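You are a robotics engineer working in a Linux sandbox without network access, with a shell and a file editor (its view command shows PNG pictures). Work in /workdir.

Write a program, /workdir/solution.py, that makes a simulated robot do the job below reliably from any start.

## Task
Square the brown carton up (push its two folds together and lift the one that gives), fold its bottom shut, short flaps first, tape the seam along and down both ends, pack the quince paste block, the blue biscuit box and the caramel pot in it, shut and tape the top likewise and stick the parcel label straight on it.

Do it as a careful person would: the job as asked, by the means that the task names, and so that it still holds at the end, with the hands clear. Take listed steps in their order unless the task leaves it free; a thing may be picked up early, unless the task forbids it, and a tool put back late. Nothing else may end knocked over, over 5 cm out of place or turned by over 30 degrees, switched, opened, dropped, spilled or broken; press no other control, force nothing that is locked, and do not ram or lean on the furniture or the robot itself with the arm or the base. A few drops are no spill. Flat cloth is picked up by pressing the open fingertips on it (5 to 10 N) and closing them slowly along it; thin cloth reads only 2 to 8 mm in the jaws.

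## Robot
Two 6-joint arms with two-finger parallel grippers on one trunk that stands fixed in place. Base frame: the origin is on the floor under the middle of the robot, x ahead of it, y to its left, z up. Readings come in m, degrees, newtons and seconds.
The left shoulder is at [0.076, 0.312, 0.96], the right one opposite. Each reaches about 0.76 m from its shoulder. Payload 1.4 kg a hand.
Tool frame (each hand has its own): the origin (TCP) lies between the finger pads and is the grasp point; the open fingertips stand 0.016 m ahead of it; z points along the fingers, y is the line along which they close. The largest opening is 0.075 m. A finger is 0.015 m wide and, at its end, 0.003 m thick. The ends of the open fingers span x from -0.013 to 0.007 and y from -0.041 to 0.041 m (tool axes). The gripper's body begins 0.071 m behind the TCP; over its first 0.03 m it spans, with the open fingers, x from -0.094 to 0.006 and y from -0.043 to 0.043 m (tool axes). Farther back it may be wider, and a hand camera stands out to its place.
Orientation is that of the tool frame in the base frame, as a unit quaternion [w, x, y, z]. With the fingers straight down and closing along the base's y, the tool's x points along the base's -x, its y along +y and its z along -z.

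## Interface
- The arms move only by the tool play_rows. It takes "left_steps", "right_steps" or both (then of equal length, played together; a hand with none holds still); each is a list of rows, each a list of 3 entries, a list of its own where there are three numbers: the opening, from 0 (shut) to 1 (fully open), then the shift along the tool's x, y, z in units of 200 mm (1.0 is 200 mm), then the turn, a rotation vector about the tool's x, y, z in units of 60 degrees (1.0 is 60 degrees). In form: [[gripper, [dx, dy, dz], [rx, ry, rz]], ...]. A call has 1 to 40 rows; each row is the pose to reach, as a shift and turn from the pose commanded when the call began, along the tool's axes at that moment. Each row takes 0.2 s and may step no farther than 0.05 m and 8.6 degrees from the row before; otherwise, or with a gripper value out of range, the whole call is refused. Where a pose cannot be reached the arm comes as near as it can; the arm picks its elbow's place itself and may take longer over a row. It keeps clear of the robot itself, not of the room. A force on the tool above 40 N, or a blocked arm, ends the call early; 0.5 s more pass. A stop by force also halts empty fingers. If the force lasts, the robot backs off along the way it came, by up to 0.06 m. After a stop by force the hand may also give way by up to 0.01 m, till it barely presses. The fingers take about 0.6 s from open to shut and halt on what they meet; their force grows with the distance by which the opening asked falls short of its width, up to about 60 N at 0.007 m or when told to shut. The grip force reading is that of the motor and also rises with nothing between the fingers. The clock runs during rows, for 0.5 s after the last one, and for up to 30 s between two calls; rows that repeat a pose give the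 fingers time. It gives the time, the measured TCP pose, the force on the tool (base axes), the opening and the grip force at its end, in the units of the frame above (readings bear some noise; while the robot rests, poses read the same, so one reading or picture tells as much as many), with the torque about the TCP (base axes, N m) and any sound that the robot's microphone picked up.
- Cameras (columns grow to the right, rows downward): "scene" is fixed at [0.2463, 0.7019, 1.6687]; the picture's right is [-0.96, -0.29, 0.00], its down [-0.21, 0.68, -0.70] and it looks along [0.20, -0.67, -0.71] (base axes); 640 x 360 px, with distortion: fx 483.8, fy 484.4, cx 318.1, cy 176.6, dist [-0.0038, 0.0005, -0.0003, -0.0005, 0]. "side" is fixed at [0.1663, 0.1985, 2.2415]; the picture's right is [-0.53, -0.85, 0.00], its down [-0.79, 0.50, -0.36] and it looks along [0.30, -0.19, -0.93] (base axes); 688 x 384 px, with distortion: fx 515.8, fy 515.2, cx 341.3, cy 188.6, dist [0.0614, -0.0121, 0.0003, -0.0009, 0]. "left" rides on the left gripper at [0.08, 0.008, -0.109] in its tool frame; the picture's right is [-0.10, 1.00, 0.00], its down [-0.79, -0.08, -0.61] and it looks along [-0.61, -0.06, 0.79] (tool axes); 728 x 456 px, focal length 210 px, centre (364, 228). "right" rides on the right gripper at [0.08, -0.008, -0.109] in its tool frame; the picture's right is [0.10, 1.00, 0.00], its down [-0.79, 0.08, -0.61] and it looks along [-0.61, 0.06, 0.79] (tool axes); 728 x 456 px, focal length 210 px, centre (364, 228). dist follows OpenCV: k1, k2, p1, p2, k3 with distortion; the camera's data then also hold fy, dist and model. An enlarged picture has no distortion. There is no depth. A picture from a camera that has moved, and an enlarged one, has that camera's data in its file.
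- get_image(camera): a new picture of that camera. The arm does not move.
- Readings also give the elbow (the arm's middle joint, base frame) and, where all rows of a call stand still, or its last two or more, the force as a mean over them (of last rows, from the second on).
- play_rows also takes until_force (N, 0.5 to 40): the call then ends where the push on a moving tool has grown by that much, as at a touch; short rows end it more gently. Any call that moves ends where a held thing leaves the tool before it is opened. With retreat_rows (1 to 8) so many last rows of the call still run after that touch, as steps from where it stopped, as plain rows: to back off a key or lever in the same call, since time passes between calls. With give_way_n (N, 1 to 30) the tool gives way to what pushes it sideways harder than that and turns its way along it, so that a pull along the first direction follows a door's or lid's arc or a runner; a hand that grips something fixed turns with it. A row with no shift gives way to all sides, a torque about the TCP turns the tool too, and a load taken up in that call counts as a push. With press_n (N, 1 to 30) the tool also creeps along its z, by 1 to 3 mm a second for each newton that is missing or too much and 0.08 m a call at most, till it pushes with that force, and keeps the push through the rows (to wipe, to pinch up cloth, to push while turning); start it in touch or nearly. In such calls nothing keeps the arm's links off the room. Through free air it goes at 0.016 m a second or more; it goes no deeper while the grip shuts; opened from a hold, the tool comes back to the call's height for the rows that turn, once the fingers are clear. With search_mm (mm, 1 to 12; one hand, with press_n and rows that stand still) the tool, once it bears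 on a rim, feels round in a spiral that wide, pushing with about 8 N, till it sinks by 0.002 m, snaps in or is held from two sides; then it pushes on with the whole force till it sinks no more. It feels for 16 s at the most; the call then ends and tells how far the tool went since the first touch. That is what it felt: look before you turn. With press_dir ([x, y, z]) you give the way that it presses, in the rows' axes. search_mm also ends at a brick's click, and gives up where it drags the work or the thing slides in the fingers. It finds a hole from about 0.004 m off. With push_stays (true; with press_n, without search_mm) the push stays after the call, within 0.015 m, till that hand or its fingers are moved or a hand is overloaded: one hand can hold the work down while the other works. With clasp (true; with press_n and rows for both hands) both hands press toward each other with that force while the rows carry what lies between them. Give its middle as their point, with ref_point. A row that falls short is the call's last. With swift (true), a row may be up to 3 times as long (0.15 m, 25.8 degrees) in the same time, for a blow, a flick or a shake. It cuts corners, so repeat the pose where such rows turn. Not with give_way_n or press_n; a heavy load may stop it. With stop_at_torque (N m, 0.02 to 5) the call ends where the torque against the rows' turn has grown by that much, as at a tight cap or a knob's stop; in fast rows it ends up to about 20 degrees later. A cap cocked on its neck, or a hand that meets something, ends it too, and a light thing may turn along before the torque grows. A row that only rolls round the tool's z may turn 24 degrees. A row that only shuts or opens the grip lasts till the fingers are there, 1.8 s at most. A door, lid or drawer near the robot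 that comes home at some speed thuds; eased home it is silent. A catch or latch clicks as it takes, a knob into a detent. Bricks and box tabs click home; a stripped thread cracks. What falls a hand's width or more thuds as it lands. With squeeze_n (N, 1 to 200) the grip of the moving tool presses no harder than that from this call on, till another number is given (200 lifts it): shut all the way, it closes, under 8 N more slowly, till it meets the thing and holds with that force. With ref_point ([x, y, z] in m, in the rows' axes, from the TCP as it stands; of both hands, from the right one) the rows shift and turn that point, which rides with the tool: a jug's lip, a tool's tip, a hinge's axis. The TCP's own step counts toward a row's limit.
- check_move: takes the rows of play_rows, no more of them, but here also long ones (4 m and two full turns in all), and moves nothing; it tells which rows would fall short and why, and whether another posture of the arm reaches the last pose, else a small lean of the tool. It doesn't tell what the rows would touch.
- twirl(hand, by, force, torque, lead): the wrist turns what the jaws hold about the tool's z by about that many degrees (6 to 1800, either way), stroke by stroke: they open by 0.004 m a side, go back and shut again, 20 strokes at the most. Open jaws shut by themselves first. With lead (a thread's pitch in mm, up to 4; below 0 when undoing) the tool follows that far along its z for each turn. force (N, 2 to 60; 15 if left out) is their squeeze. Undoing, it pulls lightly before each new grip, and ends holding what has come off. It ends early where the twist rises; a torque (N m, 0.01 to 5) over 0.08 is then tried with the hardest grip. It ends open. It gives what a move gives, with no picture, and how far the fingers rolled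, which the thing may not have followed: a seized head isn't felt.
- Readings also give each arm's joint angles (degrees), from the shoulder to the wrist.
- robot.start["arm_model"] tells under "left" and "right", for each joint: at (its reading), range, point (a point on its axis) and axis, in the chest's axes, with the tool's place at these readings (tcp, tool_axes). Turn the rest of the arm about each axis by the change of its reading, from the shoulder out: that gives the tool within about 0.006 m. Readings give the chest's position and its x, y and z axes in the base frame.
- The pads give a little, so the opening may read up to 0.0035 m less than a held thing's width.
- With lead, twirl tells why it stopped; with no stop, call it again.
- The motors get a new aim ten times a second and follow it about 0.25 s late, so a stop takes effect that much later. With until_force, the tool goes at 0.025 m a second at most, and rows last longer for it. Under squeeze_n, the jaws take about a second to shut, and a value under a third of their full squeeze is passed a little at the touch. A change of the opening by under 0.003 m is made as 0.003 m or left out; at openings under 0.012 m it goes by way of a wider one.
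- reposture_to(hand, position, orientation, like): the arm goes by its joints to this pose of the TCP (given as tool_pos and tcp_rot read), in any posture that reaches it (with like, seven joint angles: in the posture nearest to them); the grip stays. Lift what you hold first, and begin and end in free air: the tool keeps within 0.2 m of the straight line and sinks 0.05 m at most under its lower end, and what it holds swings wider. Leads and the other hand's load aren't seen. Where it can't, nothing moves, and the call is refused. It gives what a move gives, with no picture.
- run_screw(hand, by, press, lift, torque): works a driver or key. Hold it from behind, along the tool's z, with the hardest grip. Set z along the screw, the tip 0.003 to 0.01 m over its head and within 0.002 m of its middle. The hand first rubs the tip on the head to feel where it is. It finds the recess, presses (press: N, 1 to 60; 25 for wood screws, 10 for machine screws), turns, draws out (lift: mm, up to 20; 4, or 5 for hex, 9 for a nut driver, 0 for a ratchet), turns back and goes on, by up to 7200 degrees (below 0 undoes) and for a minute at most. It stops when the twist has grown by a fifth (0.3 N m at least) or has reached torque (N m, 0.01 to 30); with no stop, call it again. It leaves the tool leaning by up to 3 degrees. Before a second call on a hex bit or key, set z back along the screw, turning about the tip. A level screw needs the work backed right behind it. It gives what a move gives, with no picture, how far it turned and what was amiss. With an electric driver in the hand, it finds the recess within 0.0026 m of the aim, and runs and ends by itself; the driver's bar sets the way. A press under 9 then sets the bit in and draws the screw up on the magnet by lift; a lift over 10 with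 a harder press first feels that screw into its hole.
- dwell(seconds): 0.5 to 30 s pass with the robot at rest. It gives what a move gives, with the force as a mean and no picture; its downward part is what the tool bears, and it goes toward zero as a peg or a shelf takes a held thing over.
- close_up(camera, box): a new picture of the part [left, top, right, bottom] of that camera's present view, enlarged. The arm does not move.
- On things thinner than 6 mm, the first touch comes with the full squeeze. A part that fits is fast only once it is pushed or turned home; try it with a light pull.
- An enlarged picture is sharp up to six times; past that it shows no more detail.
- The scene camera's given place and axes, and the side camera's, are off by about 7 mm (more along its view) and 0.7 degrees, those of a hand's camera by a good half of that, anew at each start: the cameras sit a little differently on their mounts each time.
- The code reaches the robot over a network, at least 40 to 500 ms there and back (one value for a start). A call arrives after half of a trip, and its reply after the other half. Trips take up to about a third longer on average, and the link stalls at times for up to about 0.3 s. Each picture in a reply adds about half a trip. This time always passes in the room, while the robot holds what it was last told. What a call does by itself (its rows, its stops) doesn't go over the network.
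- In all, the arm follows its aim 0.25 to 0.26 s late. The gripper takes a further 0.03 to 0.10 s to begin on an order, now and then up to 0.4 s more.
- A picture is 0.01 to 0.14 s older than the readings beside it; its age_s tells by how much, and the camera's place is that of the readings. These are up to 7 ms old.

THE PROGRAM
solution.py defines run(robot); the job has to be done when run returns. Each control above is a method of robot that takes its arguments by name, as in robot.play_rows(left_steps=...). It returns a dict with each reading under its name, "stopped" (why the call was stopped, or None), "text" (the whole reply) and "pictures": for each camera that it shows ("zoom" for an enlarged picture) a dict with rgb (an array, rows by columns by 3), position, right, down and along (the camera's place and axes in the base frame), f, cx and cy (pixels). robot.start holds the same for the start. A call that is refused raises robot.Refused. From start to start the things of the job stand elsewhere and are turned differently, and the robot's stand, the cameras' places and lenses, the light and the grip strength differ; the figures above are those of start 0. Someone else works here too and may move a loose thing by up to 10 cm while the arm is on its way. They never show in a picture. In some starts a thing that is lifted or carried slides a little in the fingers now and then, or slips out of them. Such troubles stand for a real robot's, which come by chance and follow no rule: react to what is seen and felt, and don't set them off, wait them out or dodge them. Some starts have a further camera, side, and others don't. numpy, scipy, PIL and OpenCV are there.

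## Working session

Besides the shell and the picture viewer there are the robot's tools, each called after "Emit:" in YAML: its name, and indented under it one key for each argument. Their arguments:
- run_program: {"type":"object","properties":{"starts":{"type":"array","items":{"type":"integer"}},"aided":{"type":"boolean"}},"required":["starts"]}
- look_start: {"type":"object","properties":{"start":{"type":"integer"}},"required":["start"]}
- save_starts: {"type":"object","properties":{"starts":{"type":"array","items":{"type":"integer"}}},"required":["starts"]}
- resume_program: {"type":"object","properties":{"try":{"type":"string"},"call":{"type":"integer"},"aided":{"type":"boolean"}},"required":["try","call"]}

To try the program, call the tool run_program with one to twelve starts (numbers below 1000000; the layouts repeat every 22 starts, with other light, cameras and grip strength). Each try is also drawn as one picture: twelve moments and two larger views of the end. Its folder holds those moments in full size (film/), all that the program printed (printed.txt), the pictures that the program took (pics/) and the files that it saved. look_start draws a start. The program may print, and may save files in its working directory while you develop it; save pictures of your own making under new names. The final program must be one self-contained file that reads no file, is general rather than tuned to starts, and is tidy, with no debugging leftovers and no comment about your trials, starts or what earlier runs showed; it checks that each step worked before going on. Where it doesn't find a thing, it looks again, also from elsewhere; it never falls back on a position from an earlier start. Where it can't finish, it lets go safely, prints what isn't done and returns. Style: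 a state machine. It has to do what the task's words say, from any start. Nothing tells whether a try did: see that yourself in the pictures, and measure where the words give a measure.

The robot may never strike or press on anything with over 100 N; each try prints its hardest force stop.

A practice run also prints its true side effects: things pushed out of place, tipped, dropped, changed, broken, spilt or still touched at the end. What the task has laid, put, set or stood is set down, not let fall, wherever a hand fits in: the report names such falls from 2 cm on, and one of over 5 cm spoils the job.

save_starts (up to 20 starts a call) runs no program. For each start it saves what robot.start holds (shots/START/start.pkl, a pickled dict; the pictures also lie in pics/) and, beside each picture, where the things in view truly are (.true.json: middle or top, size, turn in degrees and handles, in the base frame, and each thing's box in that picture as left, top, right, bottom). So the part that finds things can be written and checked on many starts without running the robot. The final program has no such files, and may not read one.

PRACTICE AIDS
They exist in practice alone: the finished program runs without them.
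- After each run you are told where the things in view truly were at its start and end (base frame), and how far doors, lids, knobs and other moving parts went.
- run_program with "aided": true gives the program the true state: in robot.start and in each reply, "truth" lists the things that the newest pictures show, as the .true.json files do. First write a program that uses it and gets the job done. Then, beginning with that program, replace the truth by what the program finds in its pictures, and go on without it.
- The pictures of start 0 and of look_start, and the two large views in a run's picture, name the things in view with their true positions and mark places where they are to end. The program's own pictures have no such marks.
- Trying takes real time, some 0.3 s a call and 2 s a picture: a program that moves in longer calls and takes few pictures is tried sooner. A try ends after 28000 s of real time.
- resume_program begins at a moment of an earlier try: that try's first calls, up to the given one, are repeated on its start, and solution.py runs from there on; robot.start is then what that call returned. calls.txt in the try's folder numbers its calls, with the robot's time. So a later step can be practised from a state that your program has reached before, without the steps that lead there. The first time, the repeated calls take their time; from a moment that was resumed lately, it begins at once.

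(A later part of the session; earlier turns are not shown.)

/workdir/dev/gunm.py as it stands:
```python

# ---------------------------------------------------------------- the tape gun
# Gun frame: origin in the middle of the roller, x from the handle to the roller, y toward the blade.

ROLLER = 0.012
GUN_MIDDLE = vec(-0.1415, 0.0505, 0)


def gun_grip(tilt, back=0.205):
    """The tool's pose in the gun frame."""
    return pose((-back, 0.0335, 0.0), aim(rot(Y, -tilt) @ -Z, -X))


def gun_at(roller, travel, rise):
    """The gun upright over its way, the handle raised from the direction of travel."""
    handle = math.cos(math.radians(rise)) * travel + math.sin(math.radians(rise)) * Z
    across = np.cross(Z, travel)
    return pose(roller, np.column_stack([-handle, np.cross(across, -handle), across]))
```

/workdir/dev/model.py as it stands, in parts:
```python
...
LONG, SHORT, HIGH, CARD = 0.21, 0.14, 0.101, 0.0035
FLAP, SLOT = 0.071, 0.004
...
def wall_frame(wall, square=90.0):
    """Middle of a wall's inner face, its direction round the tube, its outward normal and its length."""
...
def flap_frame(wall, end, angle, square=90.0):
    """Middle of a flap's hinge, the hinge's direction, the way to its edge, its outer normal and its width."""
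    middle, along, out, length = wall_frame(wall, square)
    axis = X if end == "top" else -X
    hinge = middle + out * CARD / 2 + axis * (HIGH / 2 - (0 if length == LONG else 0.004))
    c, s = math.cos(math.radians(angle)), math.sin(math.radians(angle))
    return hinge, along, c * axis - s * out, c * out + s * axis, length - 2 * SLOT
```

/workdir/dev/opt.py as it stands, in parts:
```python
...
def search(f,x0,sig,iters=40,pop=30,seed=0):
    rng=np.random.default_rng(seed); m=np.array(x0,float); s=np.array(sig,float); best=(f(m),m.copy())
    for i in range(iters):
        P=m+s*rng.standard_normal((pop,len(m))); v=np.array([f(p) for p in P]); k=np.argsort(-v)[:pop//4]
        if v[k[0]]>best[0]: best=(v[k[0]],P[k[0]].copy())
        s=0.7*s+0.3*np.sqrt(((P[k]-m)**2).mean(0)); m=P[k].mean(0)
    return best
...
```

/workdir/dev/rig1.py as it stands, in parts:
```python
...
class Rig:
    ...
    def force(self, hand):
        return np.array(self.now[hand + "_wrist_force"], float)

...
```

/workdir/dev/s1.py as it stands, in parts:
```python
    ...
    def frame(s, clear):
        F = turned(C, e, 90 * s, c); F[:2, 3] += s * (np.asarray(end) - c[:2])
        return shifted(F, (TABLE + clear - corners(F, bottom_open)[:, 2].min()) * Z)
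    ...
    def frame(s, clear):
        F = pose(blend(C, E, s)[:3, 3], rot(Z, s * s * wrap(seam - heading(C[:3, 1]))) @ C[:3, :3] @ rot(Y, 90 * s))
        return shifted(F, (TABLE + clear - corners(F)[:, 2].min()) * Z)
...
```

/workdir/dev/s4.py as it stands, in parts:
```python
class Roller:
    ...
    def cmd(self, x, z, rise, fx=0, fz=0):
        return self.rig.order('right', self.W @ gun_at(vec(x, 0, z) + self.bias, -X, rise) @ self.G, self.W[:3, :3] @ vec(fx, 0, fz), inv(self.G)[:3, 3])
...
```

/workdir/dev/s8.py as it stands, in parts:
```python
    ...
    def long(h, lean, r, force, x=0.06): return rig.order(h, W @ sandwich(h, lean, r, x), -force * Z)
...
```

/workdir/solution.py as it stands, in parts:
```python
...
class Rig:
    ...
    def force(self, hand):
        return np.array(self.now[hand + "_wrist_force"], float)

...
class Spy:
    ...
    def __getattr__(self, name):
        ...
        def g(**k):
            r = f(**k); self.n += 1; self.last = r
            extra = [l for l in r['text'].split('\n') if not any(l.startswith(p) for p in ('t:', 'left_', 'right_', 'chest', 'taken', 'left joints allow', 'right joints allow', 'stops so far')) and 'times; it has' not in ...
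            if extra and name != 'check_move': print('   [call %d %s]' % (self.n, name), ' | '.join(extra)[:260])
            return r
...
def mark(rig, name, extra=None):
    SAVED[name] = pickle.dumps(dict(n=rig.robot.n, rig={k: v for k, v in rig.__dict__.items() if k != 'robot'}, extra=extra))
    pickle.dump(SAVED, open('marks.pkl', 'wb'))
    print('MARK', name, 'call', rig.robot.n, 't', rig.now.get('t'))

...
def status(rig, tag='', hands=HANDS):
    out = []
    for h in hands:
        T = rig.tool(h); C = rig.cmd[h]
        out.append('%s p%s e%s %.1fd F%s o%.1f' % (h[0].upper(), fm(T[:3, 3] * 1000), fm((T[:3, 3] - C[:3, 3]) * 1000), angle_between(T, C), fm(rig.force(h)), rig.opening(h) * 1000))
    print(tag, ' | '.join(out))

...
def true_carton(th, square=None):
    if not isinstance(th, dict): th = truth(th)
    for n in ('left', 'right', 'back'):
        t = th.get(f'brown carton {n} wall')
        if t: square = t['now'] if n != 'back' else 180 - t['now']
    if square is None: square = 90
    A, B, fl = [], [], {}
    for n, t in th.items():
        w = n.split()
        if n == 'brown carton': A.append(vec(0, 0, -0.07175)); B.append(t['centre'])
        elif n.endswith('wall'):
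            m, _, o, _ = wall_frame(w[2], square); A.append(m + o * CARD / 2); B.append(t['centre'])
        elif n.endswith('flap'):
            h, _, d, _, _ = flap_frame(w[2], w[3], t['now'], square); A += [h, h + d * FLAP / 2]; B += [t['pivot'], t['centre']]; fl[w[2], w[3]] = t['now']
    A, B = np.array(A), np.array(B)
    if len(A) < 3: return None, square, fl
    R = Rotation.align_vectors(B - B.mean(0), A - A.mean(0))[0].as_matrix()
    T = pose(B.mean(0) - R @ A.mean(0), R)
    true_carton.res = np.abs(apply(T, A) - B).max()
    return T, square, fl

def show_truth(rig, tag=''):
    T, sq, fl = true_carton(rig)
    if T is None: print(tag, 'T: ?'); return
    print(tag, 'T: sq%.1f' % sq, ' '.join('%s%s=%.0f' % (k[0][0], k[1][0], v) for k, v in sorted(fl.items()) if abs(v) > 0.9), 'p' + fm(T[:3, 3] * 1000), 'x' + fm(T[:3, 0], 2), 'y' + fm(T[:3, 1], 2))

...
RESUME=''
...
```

View /tmp/m.png

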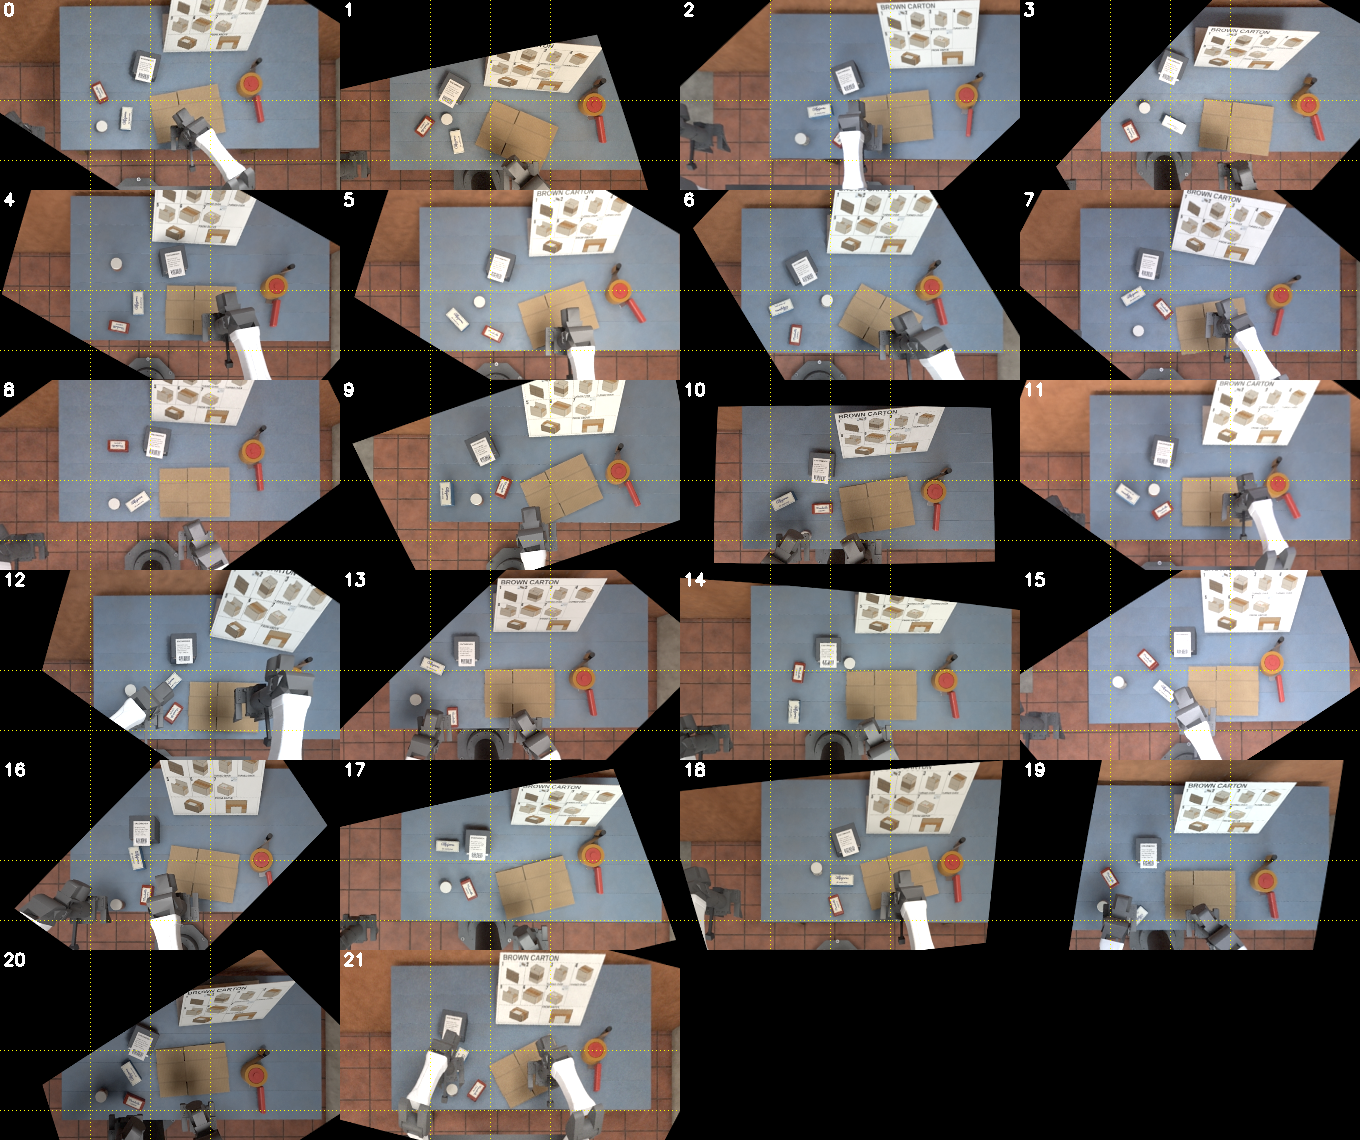

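```bash
mkdir -p /workdir/src; cd /workdir/src; cat > a_geometry.py <<'E'
import itertools
import math
import re

import cv2
import numpy as np
from scipy.optimize import least_squares
from scipy.spatial.transform import Rotation

# ================================================================ geometry
# Lengths are in metres and angles in degrees; a pose is a 4 x 4 matrix.

X, Y, Z = np.eye(3)
HANDS = ("left", "right")


class Trouble(Exception):
    """A step did not have its effect; the state machine looks again and decides."""


def sind(a):
    return math.sin(math.radians(a))


def cosd(a):
    return math.cos(math.radians(a))


def vec(*a):
    return np.array(a, float)


def norm(v):
    return float(np.linalg.norm(v))


def unit(v):
    return np.asarray(v, float) / norm(v)


def cross(a, b):
    return vec(a[1] * b[2] - a[2] * b[1], a[2] * b[0] - a[0] * b[2], a[0] * b[1] - a[1] * b[0])


def spin(v):
    """The rotation matrix of a rotation vector in degrees."""
    return cv2.Rodrigues(np.radians(np.asarray(v, float)))[0]


def rot(axis, degrees):
    return spin(unit(axis) * degrees)


def rotvec(R):
    return np.degrees(Rotation.from_matrix(R).as_rotvec())


def angle_between(A, B):
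    return math.degrees(math.acos(min(1.0, max(-1.0, (np.sum(A[:3, :3] * B[:3, :3]) - 1) / 2))))


def pose(p=(0, 0, 0), R=None):
    T = np.eye(4)
    T[:3, 3] = p
    if R is not None:
        T[:3, :3] = R
    return T


def placed(x, y, z, yaw):
    return pose((x, y, z), rot(Z, yaw))


def inv(T):
    return pose(-T[:3, :3].T @ T[:3, 3], T[:3, :3].T)


def apply(T, p):
    return np.asarray(p, float) @ T[:3, :3].T + T[:3, 3]


def shifted(T, d):
    return pose(T[:3, 3] + d, T[:3, :3])


def turned(T, axis, degrees, about):
    R = rot(axis, degrees)
    return pose(about + R @ (T[:3, 3] - about), R @ T[:3, :3])


def blend(A, B, s):
    return pose(A[:3, 3] + s * (B[:3, 3] - A[:3, 3]), A[:3, :3] @ spin(s * rotvec(A[:3, :3].T @ B[:3, :3])))


def aim(z, x):
    """Tool axes with the fingers along z and the camera's side as near to x as can be."""
    z = unit(z)
    x = unit(x - np.dot(x, z) * z)
    return np.column_stack([x, cross(z, x), z])


def wrap(a, period=360.0):
    return (a + period / 2) % period - period / 2


def heading(v):
    return math.degrees(math.atan2(v[1], v[0]))


def toward(degrees, pitch=0.0):
    """The direction with this heading, pitched down."""
    return vec(cosd(degrees) * cosd(pitch), sind(degrees) * cosd(pitch), -sind(pitch))


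# ================================================================ arm kinematics

LIMITS = np.array([[-148, 173], [-88, 118], [25, 175], [-88, 88], [2, 178], [-118, 118]], float)
UPPER_ARM, FOREARM, WRIST_LINK = 0.264, vec(0.245, 0, 0.06), 0.074
WRIST_IN_TOOL = vec(-0.044, 0, -0.1663)
TOOL_AT_ZERO = np.column_stack([-Z, Y, X])
TIP = vec(0, 0, 0.016)
MOTOR_GIVE = np.degrees(1 / vec(80, 80, 80, 10, 10, 10))   # degrees for a newton metre, seen in the readings
GEAR_GIVE = vec(0.05, 0.05, 0.05, 0.5, 0.5, 0.5)           # the same behind the readings
HAND_MIDDLE, BORNE = vec(-0.03, 0, -0.1), vec(0, 24, 12, 9, 13, 9)


def side_of(hand):
    return 1 if hand == "left" else -1


def arm_base(hand):
    return vec(0.06, 0.3 * side_of(hand), 0.96)


def chain(hand, q):
    """A point on each joint's axis, the axes, and the tool's pose at joint angles q."""
    s = side_of(hand)
    R = spin((0, 0, -s * q[0]))
    across = R[:, 1]
    shoulder = arm_base(hand) + 0.02 * R[:, 0]
    elbow = shoulder + R @ spin((0, q[1], 0)) @ (UPPER_ARM * Z)
    joint = elbow + R @ spin((0, q[1] + q[2] - 90, 0)) @ FOREARM
    R = R @ spin((0, q[1] + q[2] + q[3] - 90, 0))
    wrist, swing = joint + WRIST_LINK * R[:, 0], s * R[:, 2]
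    R = R @ spin((0, 0, s * (q[4] - 90))) @ spin((-s * q[5], 0, 0)) @ TOOL_AT_ZERO
    points = np.array([arm_base(hand), shoulder, elbow, joint, wrist, wrist])
    axes = np.array([-s * Z, across, across, across, swing, -s * R[:, 2]])
    return points, axes, pose(wrist - R @ WRIST_IN_TOOL, R)


def forward(hand, q):
    return chain(hand, q)[2]


def levers(hand, q, point):
    """How a point of the tool moves for a radian of each joint; one row a joint."""
    points, axes, T = chain(hand, q)
    return np.cross(axes, apply(T, point) - points)


def inverse(hand, T):
    """Joint angles for a tool pose; beyond the arm's length the elbow's angle falls below its limit."""
    s = side_of(hand)
    w = apply(T, WRIST_IN_TOOL) - arm_base(hand)
    yaw = heading(w)
    M = spin((0, 0, -yaw)) @ T[:3, :3] @ TOOL_AT_ZERO.T
    pitch = math.atan2(-M[2, 0], M[0, 0])
    swing = math.asin(max(-1.0, min(1.0, M[1, 0])))
    roll = math.atan2(-M[1, 2], M[1, 1])
    r = math.hypot(w[0], w[1]) - 0.02 - WRIST_LINK * math.cos(pitch)
    h = w[2] + WRIST_LINK * math.sin(pitch)
    fore = norm(FOREARM)
    stretch = (r * r + h * h - UPPER_ARM ** 2 - fore ** 2) / (2 * UPPER_ARM * fore)
    bend = math.acos(max(-1.0, min(1.0, stretch)))
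    q2 = math.atan2(r, h) - math.atan2(fore * math.sin(bend), UPPER_ARM + fore * math.cos(bend))
    q3 = bend + math.atan2(FOREARM[2], FOREARM[0])
    q = np.degrees([0, q2, q3, pitch - q2 - q3 + math.pi / 2, s * swing + math.pi / 2, -s * roll])
    q[0], q[3] = -s * yaw, wrap(q[3])
    q[2] -= 100 * max(0.0, stretch - 1)
    return q


def sag(hand, q):
    """How far the arm's weight turns the joints beyond their readings."""
    return -GEAR_GIVE * BORNE * levers(hand, q, HAND_MIDDLE)[:, 2]


def at_point(p, R, point=TIP):
    """The tool pose with these axes that has its given point at p."""
    return pose(np.asarray(p, float) - R @ point, R)


# ================================================================ pictures


class View:
    """A picture with its camera's place; maps between pixels and the base frame."""

    def __init__(self, picture, camera, fix=np.eye(4)):
        self.camera = camera
        self.rgb = np.ascontiguousarray(picture["rgb"])
        axes = np.column_stack([picture["right"], picture["down"], picture["along"]])
        self.T = fix @ pose(picture["position"], Rotation.from_matrix(axes).as_matrix())
        self.f = vec(picture["f"], picture.get("fy", picture["f"]))
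        self.c = vec(picture["cx"], picture["cy"]) - 0.5
        if picture.get("dist") is not None:
            K = np.array([[self.f[0], 0, self.c[0]], [0, self.f[1], self.c[1]], [0, 0, 1]])
            self.rgb = cv2.undistort(self.rgb, K, np.asarray(picture["dist"], float))

    def project(self, p):
        q = (np.asarray(p, float) - self.T[:3, 3]) @ self.T[:3, :3]
        return q[..., :2] / np.maximum(q[..., 2:], 1e-3) * self.f + self.c

    def bearing(self, uv):
        """Unit rays in the camera's own axes."""
        n = (np.asarray(uv, float) - self.c) / self.f
        n = np.concatenate([n, np.ones(n.shape[:-1] + (1,))], -1)
        return n / np.linalg.norm(n, axis=-1, keepdims=True)

    def on_level(self, uv, z):
        d = self.bearing(uv) @ self.T[:3, :3].T
        return self.T[:3, 3] + d * ((z - self.T[2, 3]) / d[..., 2:])

E
cat > b_rig.py <<'E'

# ================================================================ moving the arms


class Rig:
    """Both arms, moved by the poses that the hands truly have in the base frame."""

    def __init__(self, robot):
        self.robot, self.now, self.heard = robot, {}, []
        self.note(robot.start)
        self.cameras = list(robot.start["pictures"])
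        self.offset = {h: np.zeros(6) for h in HANDS}           # true joint angles less their readings
        self.mount = {c: np.eye(4) for c in self.cameras}       # corrections of the cameras' places
        self.sent = {h: self.read_pose(h) for h in HANDS}       # the commanded pose, as the robot has it
        self.cmd = dict(self.sent)                              # the same, as a true pose
        self.width = {h: min(0.075, self.opening(h)) for h in HANDS}
        self.load = {h: None for h in HANDS}
        self.astray = set(HANDS)

    # ---- readings

    def note(self, reply):
        self.now.update({k: v for k, v in reply.items() if k != "pictures"})
        self.heard += re.findall(r"rip|snap|thud", " ".join(re.findall(r"heard.*", reply["text"])))
        return reply

    def joints(self, hand):
        return np.delete(self.now[hand + "_joint angles"], 2)

    def opening(self, hand):
        return self.now[hand + "_opening"]

    def read_pose(self, hand):
        return pose(self.now[hand + "_tool_pos"], forward(hand, self.joints(hand))[:3, :3])

    def true_pose(self, hand, q):
        return forward(hand, q + self.offset[hand] + sag(hand, q))

    def tool(self, hand):
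        """Where the hand truly is."""
        q = self.joints(hand)
        strain = np.clip(inverse(hand, self.sent[hand]) - q, -30, 30)
        return self.true_pose(hand, q - strain * GEAR_GIVE / MOTOR_GIVE)

    # ---- from true poses to commands

    def motors(self, hand, T):
        q = inverse(hand, T)
        return q - self.offset[hand] - sag(hand, q)

    def room(self, hand, T):
        """Degrees left to the nearest joint limit."""
        q = self.motors(hand, T)
        return float(np.minimum(q - LIMITS[:, 0], LIMITS[:, 1] - q).min())

    def eased(self, hand, T, point=TIP, margin=3.0):
        """The reachable pose that has the point where T has it and is turned least from T."""
        if self.room(hand, T) >= margin:
            return T
        low, high, goal = LIMITS[:, 0] + margin, LIMITS[:, 1] - margin, apply(T, point)
        start = np.clip(self.motors(hand, T), low + 0.1, high - 0.1)
        error = self.offset[hand] + sag(hand, start)

        def misfit(q):
            S = forward(hand, q + error)
            return np.r_[3000 * (apply(S, point) - goal), 40 * (S - T)[:3, :3].ravel()]
        return self.true_pose(hand, least_squares(misfit, start, bounds=(low, high), xtol=1e-4, ftol=1e-5).x)

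    def order(self, hand, T, force=None, point=TIP):
        """The command that makes the soft arm rest at T, bearing its load, while its point pushes with this force."""
        T = self.eased(hand, T, point)
        loads = [l for l in (self.load[hand], None if force is None else (force, point)) if l is not None]
        if not loads:
            return T
        q = inverse(hand, T)
        q = q + (MOTOR_GIVE + GEAR_GIVE) * sum(levers(hand, q, p) @ f for f, p in loads)
        return forward(hand, np.clip(q, LIMITS[:, 0] + self.offset[hand], LIMITS[:, 1] + self.offset[hand]))

    def command(self, hand, T):
        q = np.clip(self.motors(hand, self.eased(hand, T, margin=0.0)), LIMITS[:, 0], LIMITS[:, 1])
        return forward(hand, q)

    # ---- moves

    def play(self, paths, widths=None, carrying=False, **options):
        """Plays a list of poses for each hand, one a row; returns why it was stopped, or None."""
        count = max(len(p) for p in paths.values())
        plan = []
        for i in range(count):
            row = {}
            for h, path in paths.items():
                T = path[min(i, len(path) - 1)]
                w = (widths or {}).get(h, self.width[h])
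                row[h] = (T, self.command(h, T), w if np.isscalar(w) else w[min(i, len(w) - 1)])
            plan.append(row)
        while plan:
            plan = self.within_steps(plan)
            part = plan[:40]
            rows = {h + "_steps": [self.row(h, *row[h][1:]) for row in part] for h in paths}
            reply = self.note(self.robot.play_rows(**rows, **options))
            stop = reply["stopped"]
            short = [h for h in paths if any(k.startswith(h + " hand out of reach") for k in reply)]
            last = re.search(r"(?:stopped in|arm can:) row (\d+)", reply["text"])
            done = min(int(last.group(1)), len(part)) if last else len(part)
            for h in paths:
                self.cmd[h], self.sent[h], self.width[h] = part[done - 1][h]
                if stop or h in short:
                    self.sent[h] = self.read_pose(h)
                    self.cmd[h] = self.true_pose(h, self.joints(h))
                    self.astray.add(h)
            if short:
                return "out of reach"
            if stop and "left the tool" not in reply["text"]:
                return stop
            if stop and carrying:
                return "slipped"
            plan = plan[done - 1 if stop and last else done:]
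        return None

    def within_steps(self, plan):
        """Adds rows where a step would be too long."""
        at, out = {h: (self.cmd[h], self.sent[h]) for h in plan[0]}, []
        for row in plan:
            n = self.steps({h: at[h][1] for h in row}, {h: row[h][1] for h in row}, 0.049, 8.4)
            out += [{h: (blend(at[h][0], T, k / n), blend(at[h][1], S, k / n), w) for h, (T, S, w) in row.items()} for k in range(1, n)]
            out.append(row)
            at = row
        return out

    def row(self, hand, S, width):
        D = inv(self.sent[hand]) @ S
        return [float(np.clip(width / 0.075, 0, 1)), (D[:3, 3] / 0.2).tolist(), (rotvec(D[:3, :3]) / 60).tolist()]

    @staticmethod
    def steps(at, to, step, turn):
        return max(1, math.ceil(max(max(norm(to[h][:3, 3] - at[h][:3, 3]) / step, angle_between(at[h], to[h]) / turn) for h in to)))

    def go(self, *stages, step=0.03, turn=7.0, widths=None, **options):
        """Moves in straight lines through stages, each {hand: pose}, with {"width": w} to work the jaws along."""
        hands = [h for h in HANDS if any(h in stage for stage in stages)]
        at, width = {h: self.cmd[h] for h in hands}, {h: (widths or {}).get(h, self.width[h]) for h in hands}
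        paths, jaws = {h: [] for h in hands}, {h: [] for h in hands}
        for stage in stages:
            to = {h: stage.get(h, at[h]) for h in hands}
            n = self.steps(at, to, step, turn)
            for h in hands:
                w = stage.get("width", width[h]) if h in stage else width[h]
                paths[h] += [blend(at[h], to[h], k / n) for k in range(1, n + 1)]
                jaws[h] += list(np.linspace(width[h], w, n + 1)[1:])
                width[h] = w
            at = to
        return self.play(paths, jaws, **options)

    def move(self, hand, *poses, width=None, **options):
        return self.go(*({hand: T} for T in poses), widths=None if width is None else {hand: width}, **options)

    def swing(self, hand, targets, step=0.04, turn=7.5):
        """Rows that go by the joints from the commanded pose through the targets."""
        path, a = [], inverse(hand, self.cmd[hand])
        for B in targets:
            b, share = inverse(hand, self.eased(hand, B, margin=0.0)), np.linspace(0, 1, 21)
            fine = [forward(hand, a + (b - a) * s) for s in share]
            cost = np.cumsum([0] + [max(norm(P[:3, 3] - Q[:3, 3]) / step, angle_between(P, Q) / turn) for P, Q in zip(fine, fine[1:])])
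            marks = np.linspace(0, cost[-1], max(1, math.ceil(cost[-1])) + 1)[1:]
            path += [forward(hand, a + (b - a) * s) for s in np.interp(marks, cost, share)]
            a = b
        return path

    def travel(self, widths=None, carrying=False, **ways):
        """Moves the named hands through free air, by their joints, to a pose or through a list of them."""
        for h in self.astray & set(ways):
            self.sync(h)
        return self.play({h: self.swing(h, w if isinstance(w, list) else [w]) for h, w in ways.items()}, widths, carrying)

    def sync(self, hand):
        """An absolute move to where the hand is meant to be, after which the commanded pose is known again."""
        q = np.clip(self.motors(hand, self.cmd[hand]), LIMITS[:, 0] + 2, LIMITS[:, 1] - 2)
        S = forward(hand, q)
        x, y, z, w = Rotation.from_matrix(S[:3, :3]).as_quat()
        try:
            self.note(self.robot.reposture_to(hand=hand, position=S[:3, 3].tolist(), orientation=[w, x, y, z], like=np.insert(q, 2, 0).tolist()))
        except self.robot.Refused:
            return
        self.sent[hand], self.cmd[hand] = S, self.true_pose(hand, q)
        self.astray.discard(hand)

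    def settle(self, point=TIP, within=0.002, **goals):
        """Adds to the command what the joints' friction has left undone."""
        for _ in range(3):
            off = {h: apply(T, point) - apply(self.tool(h), point) for h, T in goals.items()}
            stage = {h: shifted(self.cmd[h], d) for h, d in off.items() if within < norm(d) < 0.025}
            if not stage:
                break
            self.go(stage)

    def jaws(self, squeeze=None, rows=2, **widths):
        return self.play({h: [self.cmd[h]] * rows for h in widths}, widths, **({"squeeze_n": squeeze} if squeeze else {}))

    def wait(self, seconds):
        self.note(self.robot.dwell(seconds=seconds))

    # ---- pictures

    def view(self, reply, camera, name):
        fix = self.mount[camera]
        if camera in HANDS:
            fix = self.tool(camera) @ fix @ inv(forward(camera, self.joints(camera)))
        return View(reply["pictures"][name], camera, fix)

    def look(self, camera):
        return self.view(self.note(self.robot.get_image(camera=camera)), camera, camera)

    def zoom(self, camera, box):
        return self.view(self.note(self.robot.close_up(camera=camera, box=[float(b) for b in box])), camera, "zoom")

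E
cat > /tmp/a.py <<'E'
exec(open('/workdir/src/a_geometry.py').read())
np.set_printoptions(precision=1,suppress=True,linewidth=200)
def hp(h,p,hd,pitch,roll):
    s=side_of(h); z=toward(s*hd,pitch)
    return pose(vec(*p)*(1,s,1),rot(z,s*roll)@aim(z,toward(s*hd,pitch+90)))
for a in [((.36,.30,1.04),-15,58,0),((.33,.19,.99),-30,72,55),((.53,.17,1.02),-35,55,-40),((.56,.36,.97),-60,55,10),((.34,.15,.94),15,38,-20),((.46,.3,1.16),-25,38,75),((.30,.42,.99),-30,55,-80),((.5,.2,.93),-20,78,15),((.3,.22,1.12),-35,42,-10)]:
    q=inverse('left',hp('left',*a)); print(q,np.minimum(q-LIMITS[:,0],LIMITS[:,1]-q).min(), np.abs(forward('left',q)-hp('left',*a)).max())
import time; t=time.time()
for i in range(1000): forward('left',q)
print(time.time()-t); t=time.time()
for i in range(1000): sag('left',q)
print(time.time()-t)
import pickle; s=pickle.load(open('/workdir/shots/0/start.pkl','rb')); print(s['arm_model']['left']['range'])
for i in range(22):
    s=pickle.load(open(f'/workdir/shots/{i}/start.pkl','rb')); print(i,np.array(s['left_tool_pos'])*1000,np.array(s['right_tool_pos'])*1000,np.array(s['pictures']['scene']['position'])*1000)
E
python3 /tmp/a.py
```

```text
[ -3.  -11.8 104.2  56.8  80.6 -15.4] 31.162133609100522 3.3306690738754696e-16
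[ 29.2  -7.3 110.1  59.3  89.7 -55.8] 28.74024729391067 3.3306690738754696e-16
[ 9.  29.2 63.6 55.  75.4 18.2] 33.005633698223676 2.220446049250313e-16
[-13.1  48.8  38.9  80.8  56.7 -79.7] 7.18177179416233 2.220446049250313e-16
[ 43.1 -13.6 136.   23.6 132.   64.7] 39.0394764124614 4.440892098500626e-16
[ -3.   -8.1  88.8  50.9  68.3 -93.1] 24.90870018641928 3.3306690738754696e-16
[-47.6  -1.9 110.2  63.1  55.9   5. ] 24.869157127385108 1.8041124150158794e-16
[ 14.3  40.   61.2  66.9  88.8 -20.5] 21.069467983677555 3.608224830031759e-16
[  6.7 -28.  102.5  61.1  69.3  -9.8] 26.86698577986897 3.3306690738754696e-16
0.05269742012023926
0.07168245315551758
[[-148.0, 173.0], [-88.0, 118.0], [0.0, 0.0], [2.0, 175.0], [-88.0, 88.0], [2.0, 178.0], [-118.0, 118.0]]
0 [325.2 525.9 954.8] [ 315.7 -110.6  954.4] [ 246.3  701.9 1668.7]
1 [291.9 562.6 956.4] [ 263.8  -69.  1004.2] [ 197.5  623.1 1667.7]
2 [299.1 394.4 952.9] [ 287.8 -270.8 1026.1] [ -50.3 -836.3 1494.3]
3 [ 291.2  421.4 1007.1] [ 328.3 -219.3  954.8] [  80.   599.6 1980.7]
4 [ 281.7  434.7 1003.3] [ 342.2 -243.   982.3] [  277.8 -1043.6  1636.5]
5 [301.5 399.1 954.1] [ 278.2 -279.8 1009. ] [ -58.   519.4 2043.7]
6 [272.  453.8 953.2] [ 284.7 -173.5 1016.1] [ 386.7 -737.5 1497.2]
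7 [272.1 451.7 954.7] [ 352.3 -180.9  959.1] [ 270.7  644.6 1591.2]
8 [273.9 445.7 954.9] [ 285.9 -172.8 1006.1] [ 407.7 -691.2 1532.9]
9 [297.9 405.6 952.2] [ 286.3 -271.4 1015.9] [ 444.6 -901.2 1508.7]
10 [313.  112.5 954.9] [ 303.5 -140.5 1011.5] [ 238.7 -769.5 1453.5]
11 [276.9 444.2 953.3] [ 355.8 -237.3  954.3] [ 192.7  583.7 1668.4]
12 [272.8  24.4 955.8] [ 292.9 -333.7 1033.7] [  66.1 -886.5 1468. ]
13 [322.4 224.7 955.6] [ 311.1 -119.3  954.4] [ 363.5 -768.3 1448.9]
14 [283.1 432.2 994.2] [ 288.6 -167.3 1006.1] [  78.3  394.2 1727.8]
15 [282.5 429.5 953.6] [ 290.  -165.9 1020.6] [  92.7  418.2 1724.4]
16 [314.1 112.  955. ] [ 323.3 -228.1  993.6] [ 468.2 -892.9 1417.2]
17 [335.2 514.7 954.5] [ 307.  -129.7  992.2] [ 177.   596.1 1726.3]
18 [302.5 389.5 953.4] [ 286.1 -271.7  955. ] [  36.5  449.9 1634.7]
19 [326.5 225.3 954.4] [317.6 -89.9 953.8] [ 207.6 -777.6 1401.6]
20 [318.9  96.  955.1] [ 355.6 -170.7  954. ] [ 353.1 -728.7 1603.3]
21 [354.1 176.6 955.5] [ 341.9 -197.   954.3] [ 283.8 -721.  1474.6]
```

```bash
cd /workdir/src; cat > c_calibrate.py <<'E'

# ================================================================ calibration
# The joints stand some degrees off their readings. Pictures of the room from several postures
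# fit together only with the right offsets, which gives these and the cameras' true places.

POSTURES = np.array([(-3, -12, 104, 57, 81, -15), (29, -7, 110, 59, 90, -56), (40, -12, 134, 26, 128, 45), (14, 38, 63, 64, 89, -20),
                     (9, 27, 62, 55, 72, 35), (-13, 40, 48, 70, 55, -35), (-30, -2, 110, 60, 52, 20), (-3, -8, 89, 51, 68, -75),
                     (7, -28, 102, 61, 80, -5), (25, 5, 80, 62, 105, 70)], float)


def landmarks(view):
    """Rays and descriptions of the distinct spots in a picture, apart from the hand that carries the camera."""
    grey = cv2.createCLAHE(3, (6, 4)).apply(cv2.cvtColor(view.rgb, cv2.COLOR_RGB2GRAY))
    mask = np.full(grey.shape, 255, np.uint8)
    if view.camera in HANDS:
        mask[int(view.c[1] - 0.2 * view.f[1]):, int(view.c[0] - 0.7 * view.f[0]):int(view.c[0] + 0.7 * view.f[0])] = 0
    spots, marks = cv2.SIFT_create(2000, contrastThreshold=0.012).detectAndCompute(grey, mask)
    return view.bearing(np.array([s.pt for s in spots]).reshape(-1, 2)), marks


def shared_rays(one, other):
    """The rays in two pictures that go to the same spots."""
    if min(len(one[0]), len(other[0])) < 30:
        return None
    pairs = [m for m, n in cv2.BFMatcher().knnMatch(one[1], other[1], k=2) if m.distance < 0.72 * n.distance]
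    if len(pairs) < 15:
        return None
    a, b = one[0][[m.queryIdx for m in pairs]], other[0][[m.trainIdx for m in pairs]]
    good = cv2.findEssentialMat(a[:, :2] / a[:, 2:], b[:, :2] / b[:, 2:], np.eye(3), cv2.RANSAC, 0.999, 0.005)[1]
    good = np.flatnonzero(good) if good is not None else []
    if len(good) < 12:
        return None
    good = good[::math.ceil(len(good) / 120)]
    return a[good], b[good]


def adjust(shots):
    """Joint offsets and mount corrections that fit shots of (view, joint readings); also the misfit left, in degrees."""
    spots = [landmarks(view) for view, _ in shots]
    links = [(i, j, shared_rays(spots[i], spots[j])) for i, j in itertools.combinations(range(len(shots)), 2)
             if norm(shots[i][0].T[:3, 3] - shots[j][0].T[:3, 3]) > 0.04]
    links = [(i, j, rays) for i, j, rays in links if rays]
    if len(links) < len(shots):
        raise Trouble("too little is seen to calibrate the arms")
    first, second = (np.concatenate([[link[k]] * len(link[2][0]) for link in links]) for k in (0, 1))
    ray_a, ray_b = (np.concatenate([link[2][k] for link in links]) for k in (0, 1))
    cameras = sorted({view.camera for view, _ in shots})
    seats = {view.camera: view.T if q is None else inv(forward(view.camera, q)) @ view.T for view, q in shots}
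    sagged = [None if q is None else q + sag(view.camera, q) for view, q in shots]
    spread = np.concatenate([vec(1, 1, 1, 3, 3, 3)] * 2 + [vec(3, 3, 3, 0.35, 0.35, 0.35) * (1 if c in HANDS else 2) for c in cameras])

    def unpack(x):
        x = (x * spread).reshape(-1, 6)
        return dict(zip(HANDS, x[:2])), {c: seats[c] @ pose(d[:3] / 1000, spin(d[3:])) for c, d in zip(cameras, x[2:])}

    def misfit(x):
        offset, seat = unpack(x)
        T = np.array([seat[view.camera] if q is None else forward(view.camera, q + offset[view.camera]) @ seat[view.camera]
                      for (view, _), q in zip(shots, sagged)])
        a, b = np.einsum("nij,nj->ni", T[first, :3, :3], ray_a), np.einsum("nij,nj->ni", T[second, :3, :3], ray_b)
        base = T[first, :3, 3] - T[second, :3, 3]
        na, nb = np.cross(base, a), np.cross(base, b)
        return np.degrees((na * b).sum(1) / np.sqrt((na * na + nb * nb).sum(1) + 1e-9))

    x = np.zeros(len(spread))
    for scale in (2.0, 0.5, 0.15):
        x = least_squares(lambda x: np.r_[np.arcsinh(misfit(x) / scale), 1.5 * x], x, max_nfev=15, ftol=1e-4).x
    offset, seat = unpack(x)
    return offset, {c: seat[c] @ inv(seats[c]) for c in cameras}, float(np.median(np.abs(misfit(x))))


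def calibrate(rig):
    """Looks round with both hands and sets the rig's corrections; returns the views, corrected."""
    rig.offset = {h: np.zeros(6) for h in HANDS}
    shots = []
    for k, q in enumerate(POSTURES):
        rig.travel(widths={h: 0.0 for h in HANDS}, **{h: [forward(h, q)] * 2 for h in HANDS})
        for camera in rig.cameras if k in (0, 6) else HANDS:
            picture = rig.note(rig.robot.get_image(camera=camera))["pictures"][camera]
            shots.append((View(picture, camera), rig.joints(camera) if camera in HANDS else None))
    rig.offset, rig.mount, misfit = adjust(shots)
    if misfit > 0.3:
        raise Trouble("the pictures do not fit the arms' readings")
    for h in HANDS:
        rig.cmd[h] = rig.true_pose(h, inverse(h, rig.sent[h]))
    for view, q in shots:
        fix = rig.mount[view.camera]
        view.T = (fix if q is None else rig.true_pose(view.camera, q) @ fix @ inv(forward(view.camera, q))) @ view.T
    return [view for view, _ in shots]

E
cp ../dev/model.py d_models.py; cat ../dev/gunm.py >> d_models.py
cat > devtools.py <<'E'

# ---------------------------------------------------------------- DEV ONLY
import pickle, base64, copy, traceback, time
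from PIL import Image
np.set_printoptions(precision=4, suppress=True, linewidth=200)


class Spy:
    def __init__(self, robot, n):
        self._r = robot; self.n = n; self.start = robot.start; self.Refused = robot.Refused; self.last = None
    def __getattr__(self, name):
        f = getattr(self._r, name)
        def g(**k):
            r = f(**k); self.n += 1; self.last = r
            extra = [l for l in r['text'].split('\n') if not any(l.startswith(p) for p in ('t:', 'left_', 'right_', 'chest', 'taken', 'left joints allow', 'right joints allow', 'stops so far')) and 'times; it has' not in l]
            if extra and name not in ('check_move','reposture_to'): print('   [%d %s]' % (self.n, name), ' | '.join(extra).replace('; the commanded pose is now the measured one','')[:200])
            return r
        return g

def plain(o):
    return o
SAVED = {}
def mark(rig, name, extra=None):
    SAVED[name] = pickle.dumps(dict(n=rig.robot.n, rig={k: v for k, v in rig.__dict__.items() if k != 'robot'}, extra=extra))
    pickle.dump(SAVED, open('marks.pkl', 'wb'))
    print('MARK', name, rig.robot.n, 't', rig.now.get('t'))

def begin(robot):
    st = pickle.loads(base64.b64decode(RESUME)) if RESUME else None
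    rig = Rig.__new__(Rig)
    spy = Spy(robot, st['n'] if st else 0)
    if st:
        rig.__dict__.update(st['rig']); rig.robot = spy
    else:
        rig.__init__(spy)
    return rig, (st['extra'] if st else None)

def save(view, name, extra=None):
    Image.fromarray(view.rgb).save(name + '.png'); pickle.dump(dict(T=view.T, f=view.f, c=view.c, camera=view.camera, extra=extra), open(name + '.pkl', 'wb'))

def status(rig, tag='', hands=HANDS):
    out = []
    for h in hands:
        T = rig.tool(h); C = rig.cmd[h]
        out.append('%s p%s e%s %.1fd F%s o%.1f' % (h[0].upper(), fm(T[:3, 3] * 1000), fm((T[:3, 3] - C[:3, 3]) * 1000), angle_between(T, C), fm(rig.now[h+'_wrist_force']), rig.opening(h) * 1000))
    print(tag, ' | '.join(out))

def fm(v, d=0):
    return '(' + ','.join(('%.' + str(d) + 'f') % a for a in v) + ')'

def zoom_at(rig, camera, p, half, name=None):
    w = rig.look(camera)
    q = apply(inv(w.T), p); uv = w.project(p); r = half / q[2] * w.f[0]
    H, W = w.rgb.shape[:2]
    z = rig.zoom(camera, [max(0, uv[0] - r * W / H), max(0, uv[1] - r), min(W, uv[0] + r * W / H), min(H, uv[1] + r)])
    if name: save(z, name)
    return z

def truth(rig):
    return {t['name']: t for t in rig.now.get('truth') or []}

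def true_carton(th, square=None):
    if not isinstance(th, dict): th = truth(th)
    for n in ('left', 'right', 'back'):
        t = th.get(f'brown carton {n} wall')
        if t: square = t['now'] if n != 'back' else 180 - t['now']
    if square is None: square = 90
    A, B, fl = [], [], {}
    for n, t in th.items():
        w = n.split()
        if n == 'brown carton': A.append(vec(0, 0, -0.07175)); B.append(t['centre'])
        elif n.endswith('wall'):
            m, _, o, _ = wall_frame(w[2], square); A.append(m + o * CARD / 2); B.append(t['centre'])
        elif n.endswith('flap'):
            h, _, d, _, _ = flap_frame(w[2], w[3], t['now'], square); A += [h, h + d * FLAP / 2]; B += [t['pivot'], t['centre']]; fl[w[2], w[3]] = t['now']
    A, B = np.array(A), np.array(B)
    if len(A) < 3: return None, square, fl
    R = Rotation.align_vectors(B - B.mean(0), A - A.mean(0))[0].as_matrix()
    T = pose(B.mean(0) - R @ A.mean(0), R)
    true_carton.res = np.abs(apply(T, A) - B).max()
    return T, square, fl

def show_truth(rig, tag=''):
    T, sq, fl = true_carton(rig)
    if T is None: print(tag, 'T: ?'); return
    print(tag, 'T: sq%.1f' % sq, ' '.join('%s%s=%.0f' % (k[0][0], k[1][0], v) for k, v in sorted(fl.items()) if abs(v) > 0.9), 'p' + fm(T[:3, 3] * 1000), 'x' + fm(T[:3, 0], 2), 'y' + fm(T[:3, 1], 2))

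def view_pose(rig, hand, target, direction, dist, floor=0.80):
    best = None
    for roll in range(0, 360, 10):
        for off in (0, 10, 20, 28):
            for sw in (-30, -15, 0, 15, 30):
                d = rot(X, sw) @ rot(Y, -off) @ Z
                d0 = unit(direction)
                A = aim(d0, rot(d0, roll) @ unit(np.cross(d0, vec(0.3, 0.5, 0.2))))
                R = A @ aim(d, X).T
                T = pose(vec(*target) - d0 * dist - R @ vec(0.08, 0, -0.109), R)
                low = min(apply(T, p)[2] for p in [(0, .045, .016), (0, -.045, .016), (-.094, .045, -.07), (-.094, -.045, -.07), (0.1, 0, -0.11)])
                s = min(rig.room(hand, T), 15) - abs(sw) * 0.1 - max(0, floor - low) * 2000
                if best is None or s > best[0]: best = (s, T)
    return best
E
cat > mk.py <<'E'
import sys, pickle, base64, glob, os, io
exp=sys.argv[1]; res=''
if len(sys.argv)>2:
    a=sys.argv[2].split(':'); run=glob.glob(f'/workdir/runs/{int(a[0]):03d}_'+('start'+a[1] if len(a)>1 else '*'))[0]
    m=pickle.load(open(run+'/marks.pkl','rb'))[sys.argv[3]]
    res=base64.b64encode(m).decode()
    class U(pickle.Unpickler):
        def find_class(s,mod,name):
            try: return super().find_class(mod,name)
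            except Exception: return type(name,(),{})
    print('try',os.path.basename(run),'call',U(io.BytesIO(m)).load()['n'])
os.chdir('/workdir/src')
s=''.join(open(p).read() for p in sorted(glob.glob('?_*.py')))
if exp!='final': s+=open('devtools.py').read()+f'\nRESUME={res!r}\n'+open(exp).read()
compile(s,'solution.py','exec')
open('/workdir/solution.py','w').write(s)
E
cat > off.py <<'E'
import os,pickle,json,glob,sys
for p in sorted(glob.glob('/workdir/src/?_*.py'))+['/workdir/src/devtools.py']: exec(compile(open(p).read(),p,'exec'))
def start(i): return pickle.load(open(f'/workdir/shots/{i}/start.pkl','rb'))
def true0(i):
    th={}
    for f in glob.glob(f'/workdir/shots/{i%22}/pics/*.true.json')+glob.glob(f'/workdir/shots/{i%22+22}/pics/*.true.json'):
        for t in json.load(open(f))['things']: th.setdefault(t['name'],t)
    return th
def rundir(n):
    a=str(n).split(':'); return glob.glob(f'/workdir/runs/{int(a[0]):03d}_'+('start'+a[1] if len(a)>1 else '*'))[0]
def loadv(n,name):
    b=rundir(n)+'/'+name
    v=View.__new__(View); v.camera='scene'; v.__dict__.update(pickle.load(open(b+'.pkl','rb'))); v.rgb=np.array(Image.open(b+'.png').convert('RGB')); return v
def loadp(path):
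    d=json.load(open(path.replace('.png','.json'))); d['rgb']=np.array(Image.open(path).convert('RGB')); return View(d,path.split('_')[-1][:-4])
E
sed -n '/^def ortho/,$p' ../dev/off.py >> off.py
cat > x1.py <<'E'
def run(robot):
    rig,_=begin(robot)
    th={}
    note=rig.note
    def n2(r):
        th.update({t['name']:t for t in r.get('truth') or []}); return note(r)
    rig.note=n2
    global adjust
    a0=adjust
    def a1(shots):
        pickle.dump([(dict(v.__dict__),q) for v,q in shots],open('shots.pkl','wb'))
        t=time.time(); r=a0(shots); print('misfit %.3f cpu %.1f'%(r[2],time.time()-t)); return r
    adjust=a1
    V=calibrate(rig)
    for h in HANDS: print(h,fm(rig.offset[h],1))
    pickle.dump(([dict(v.__dict__) for v in V],th),open('survey.pkl','wb'))
    del rig.note
    mark(rig,'cal')
E
python3 mk.py x1.py
```

```text
(no output)
```

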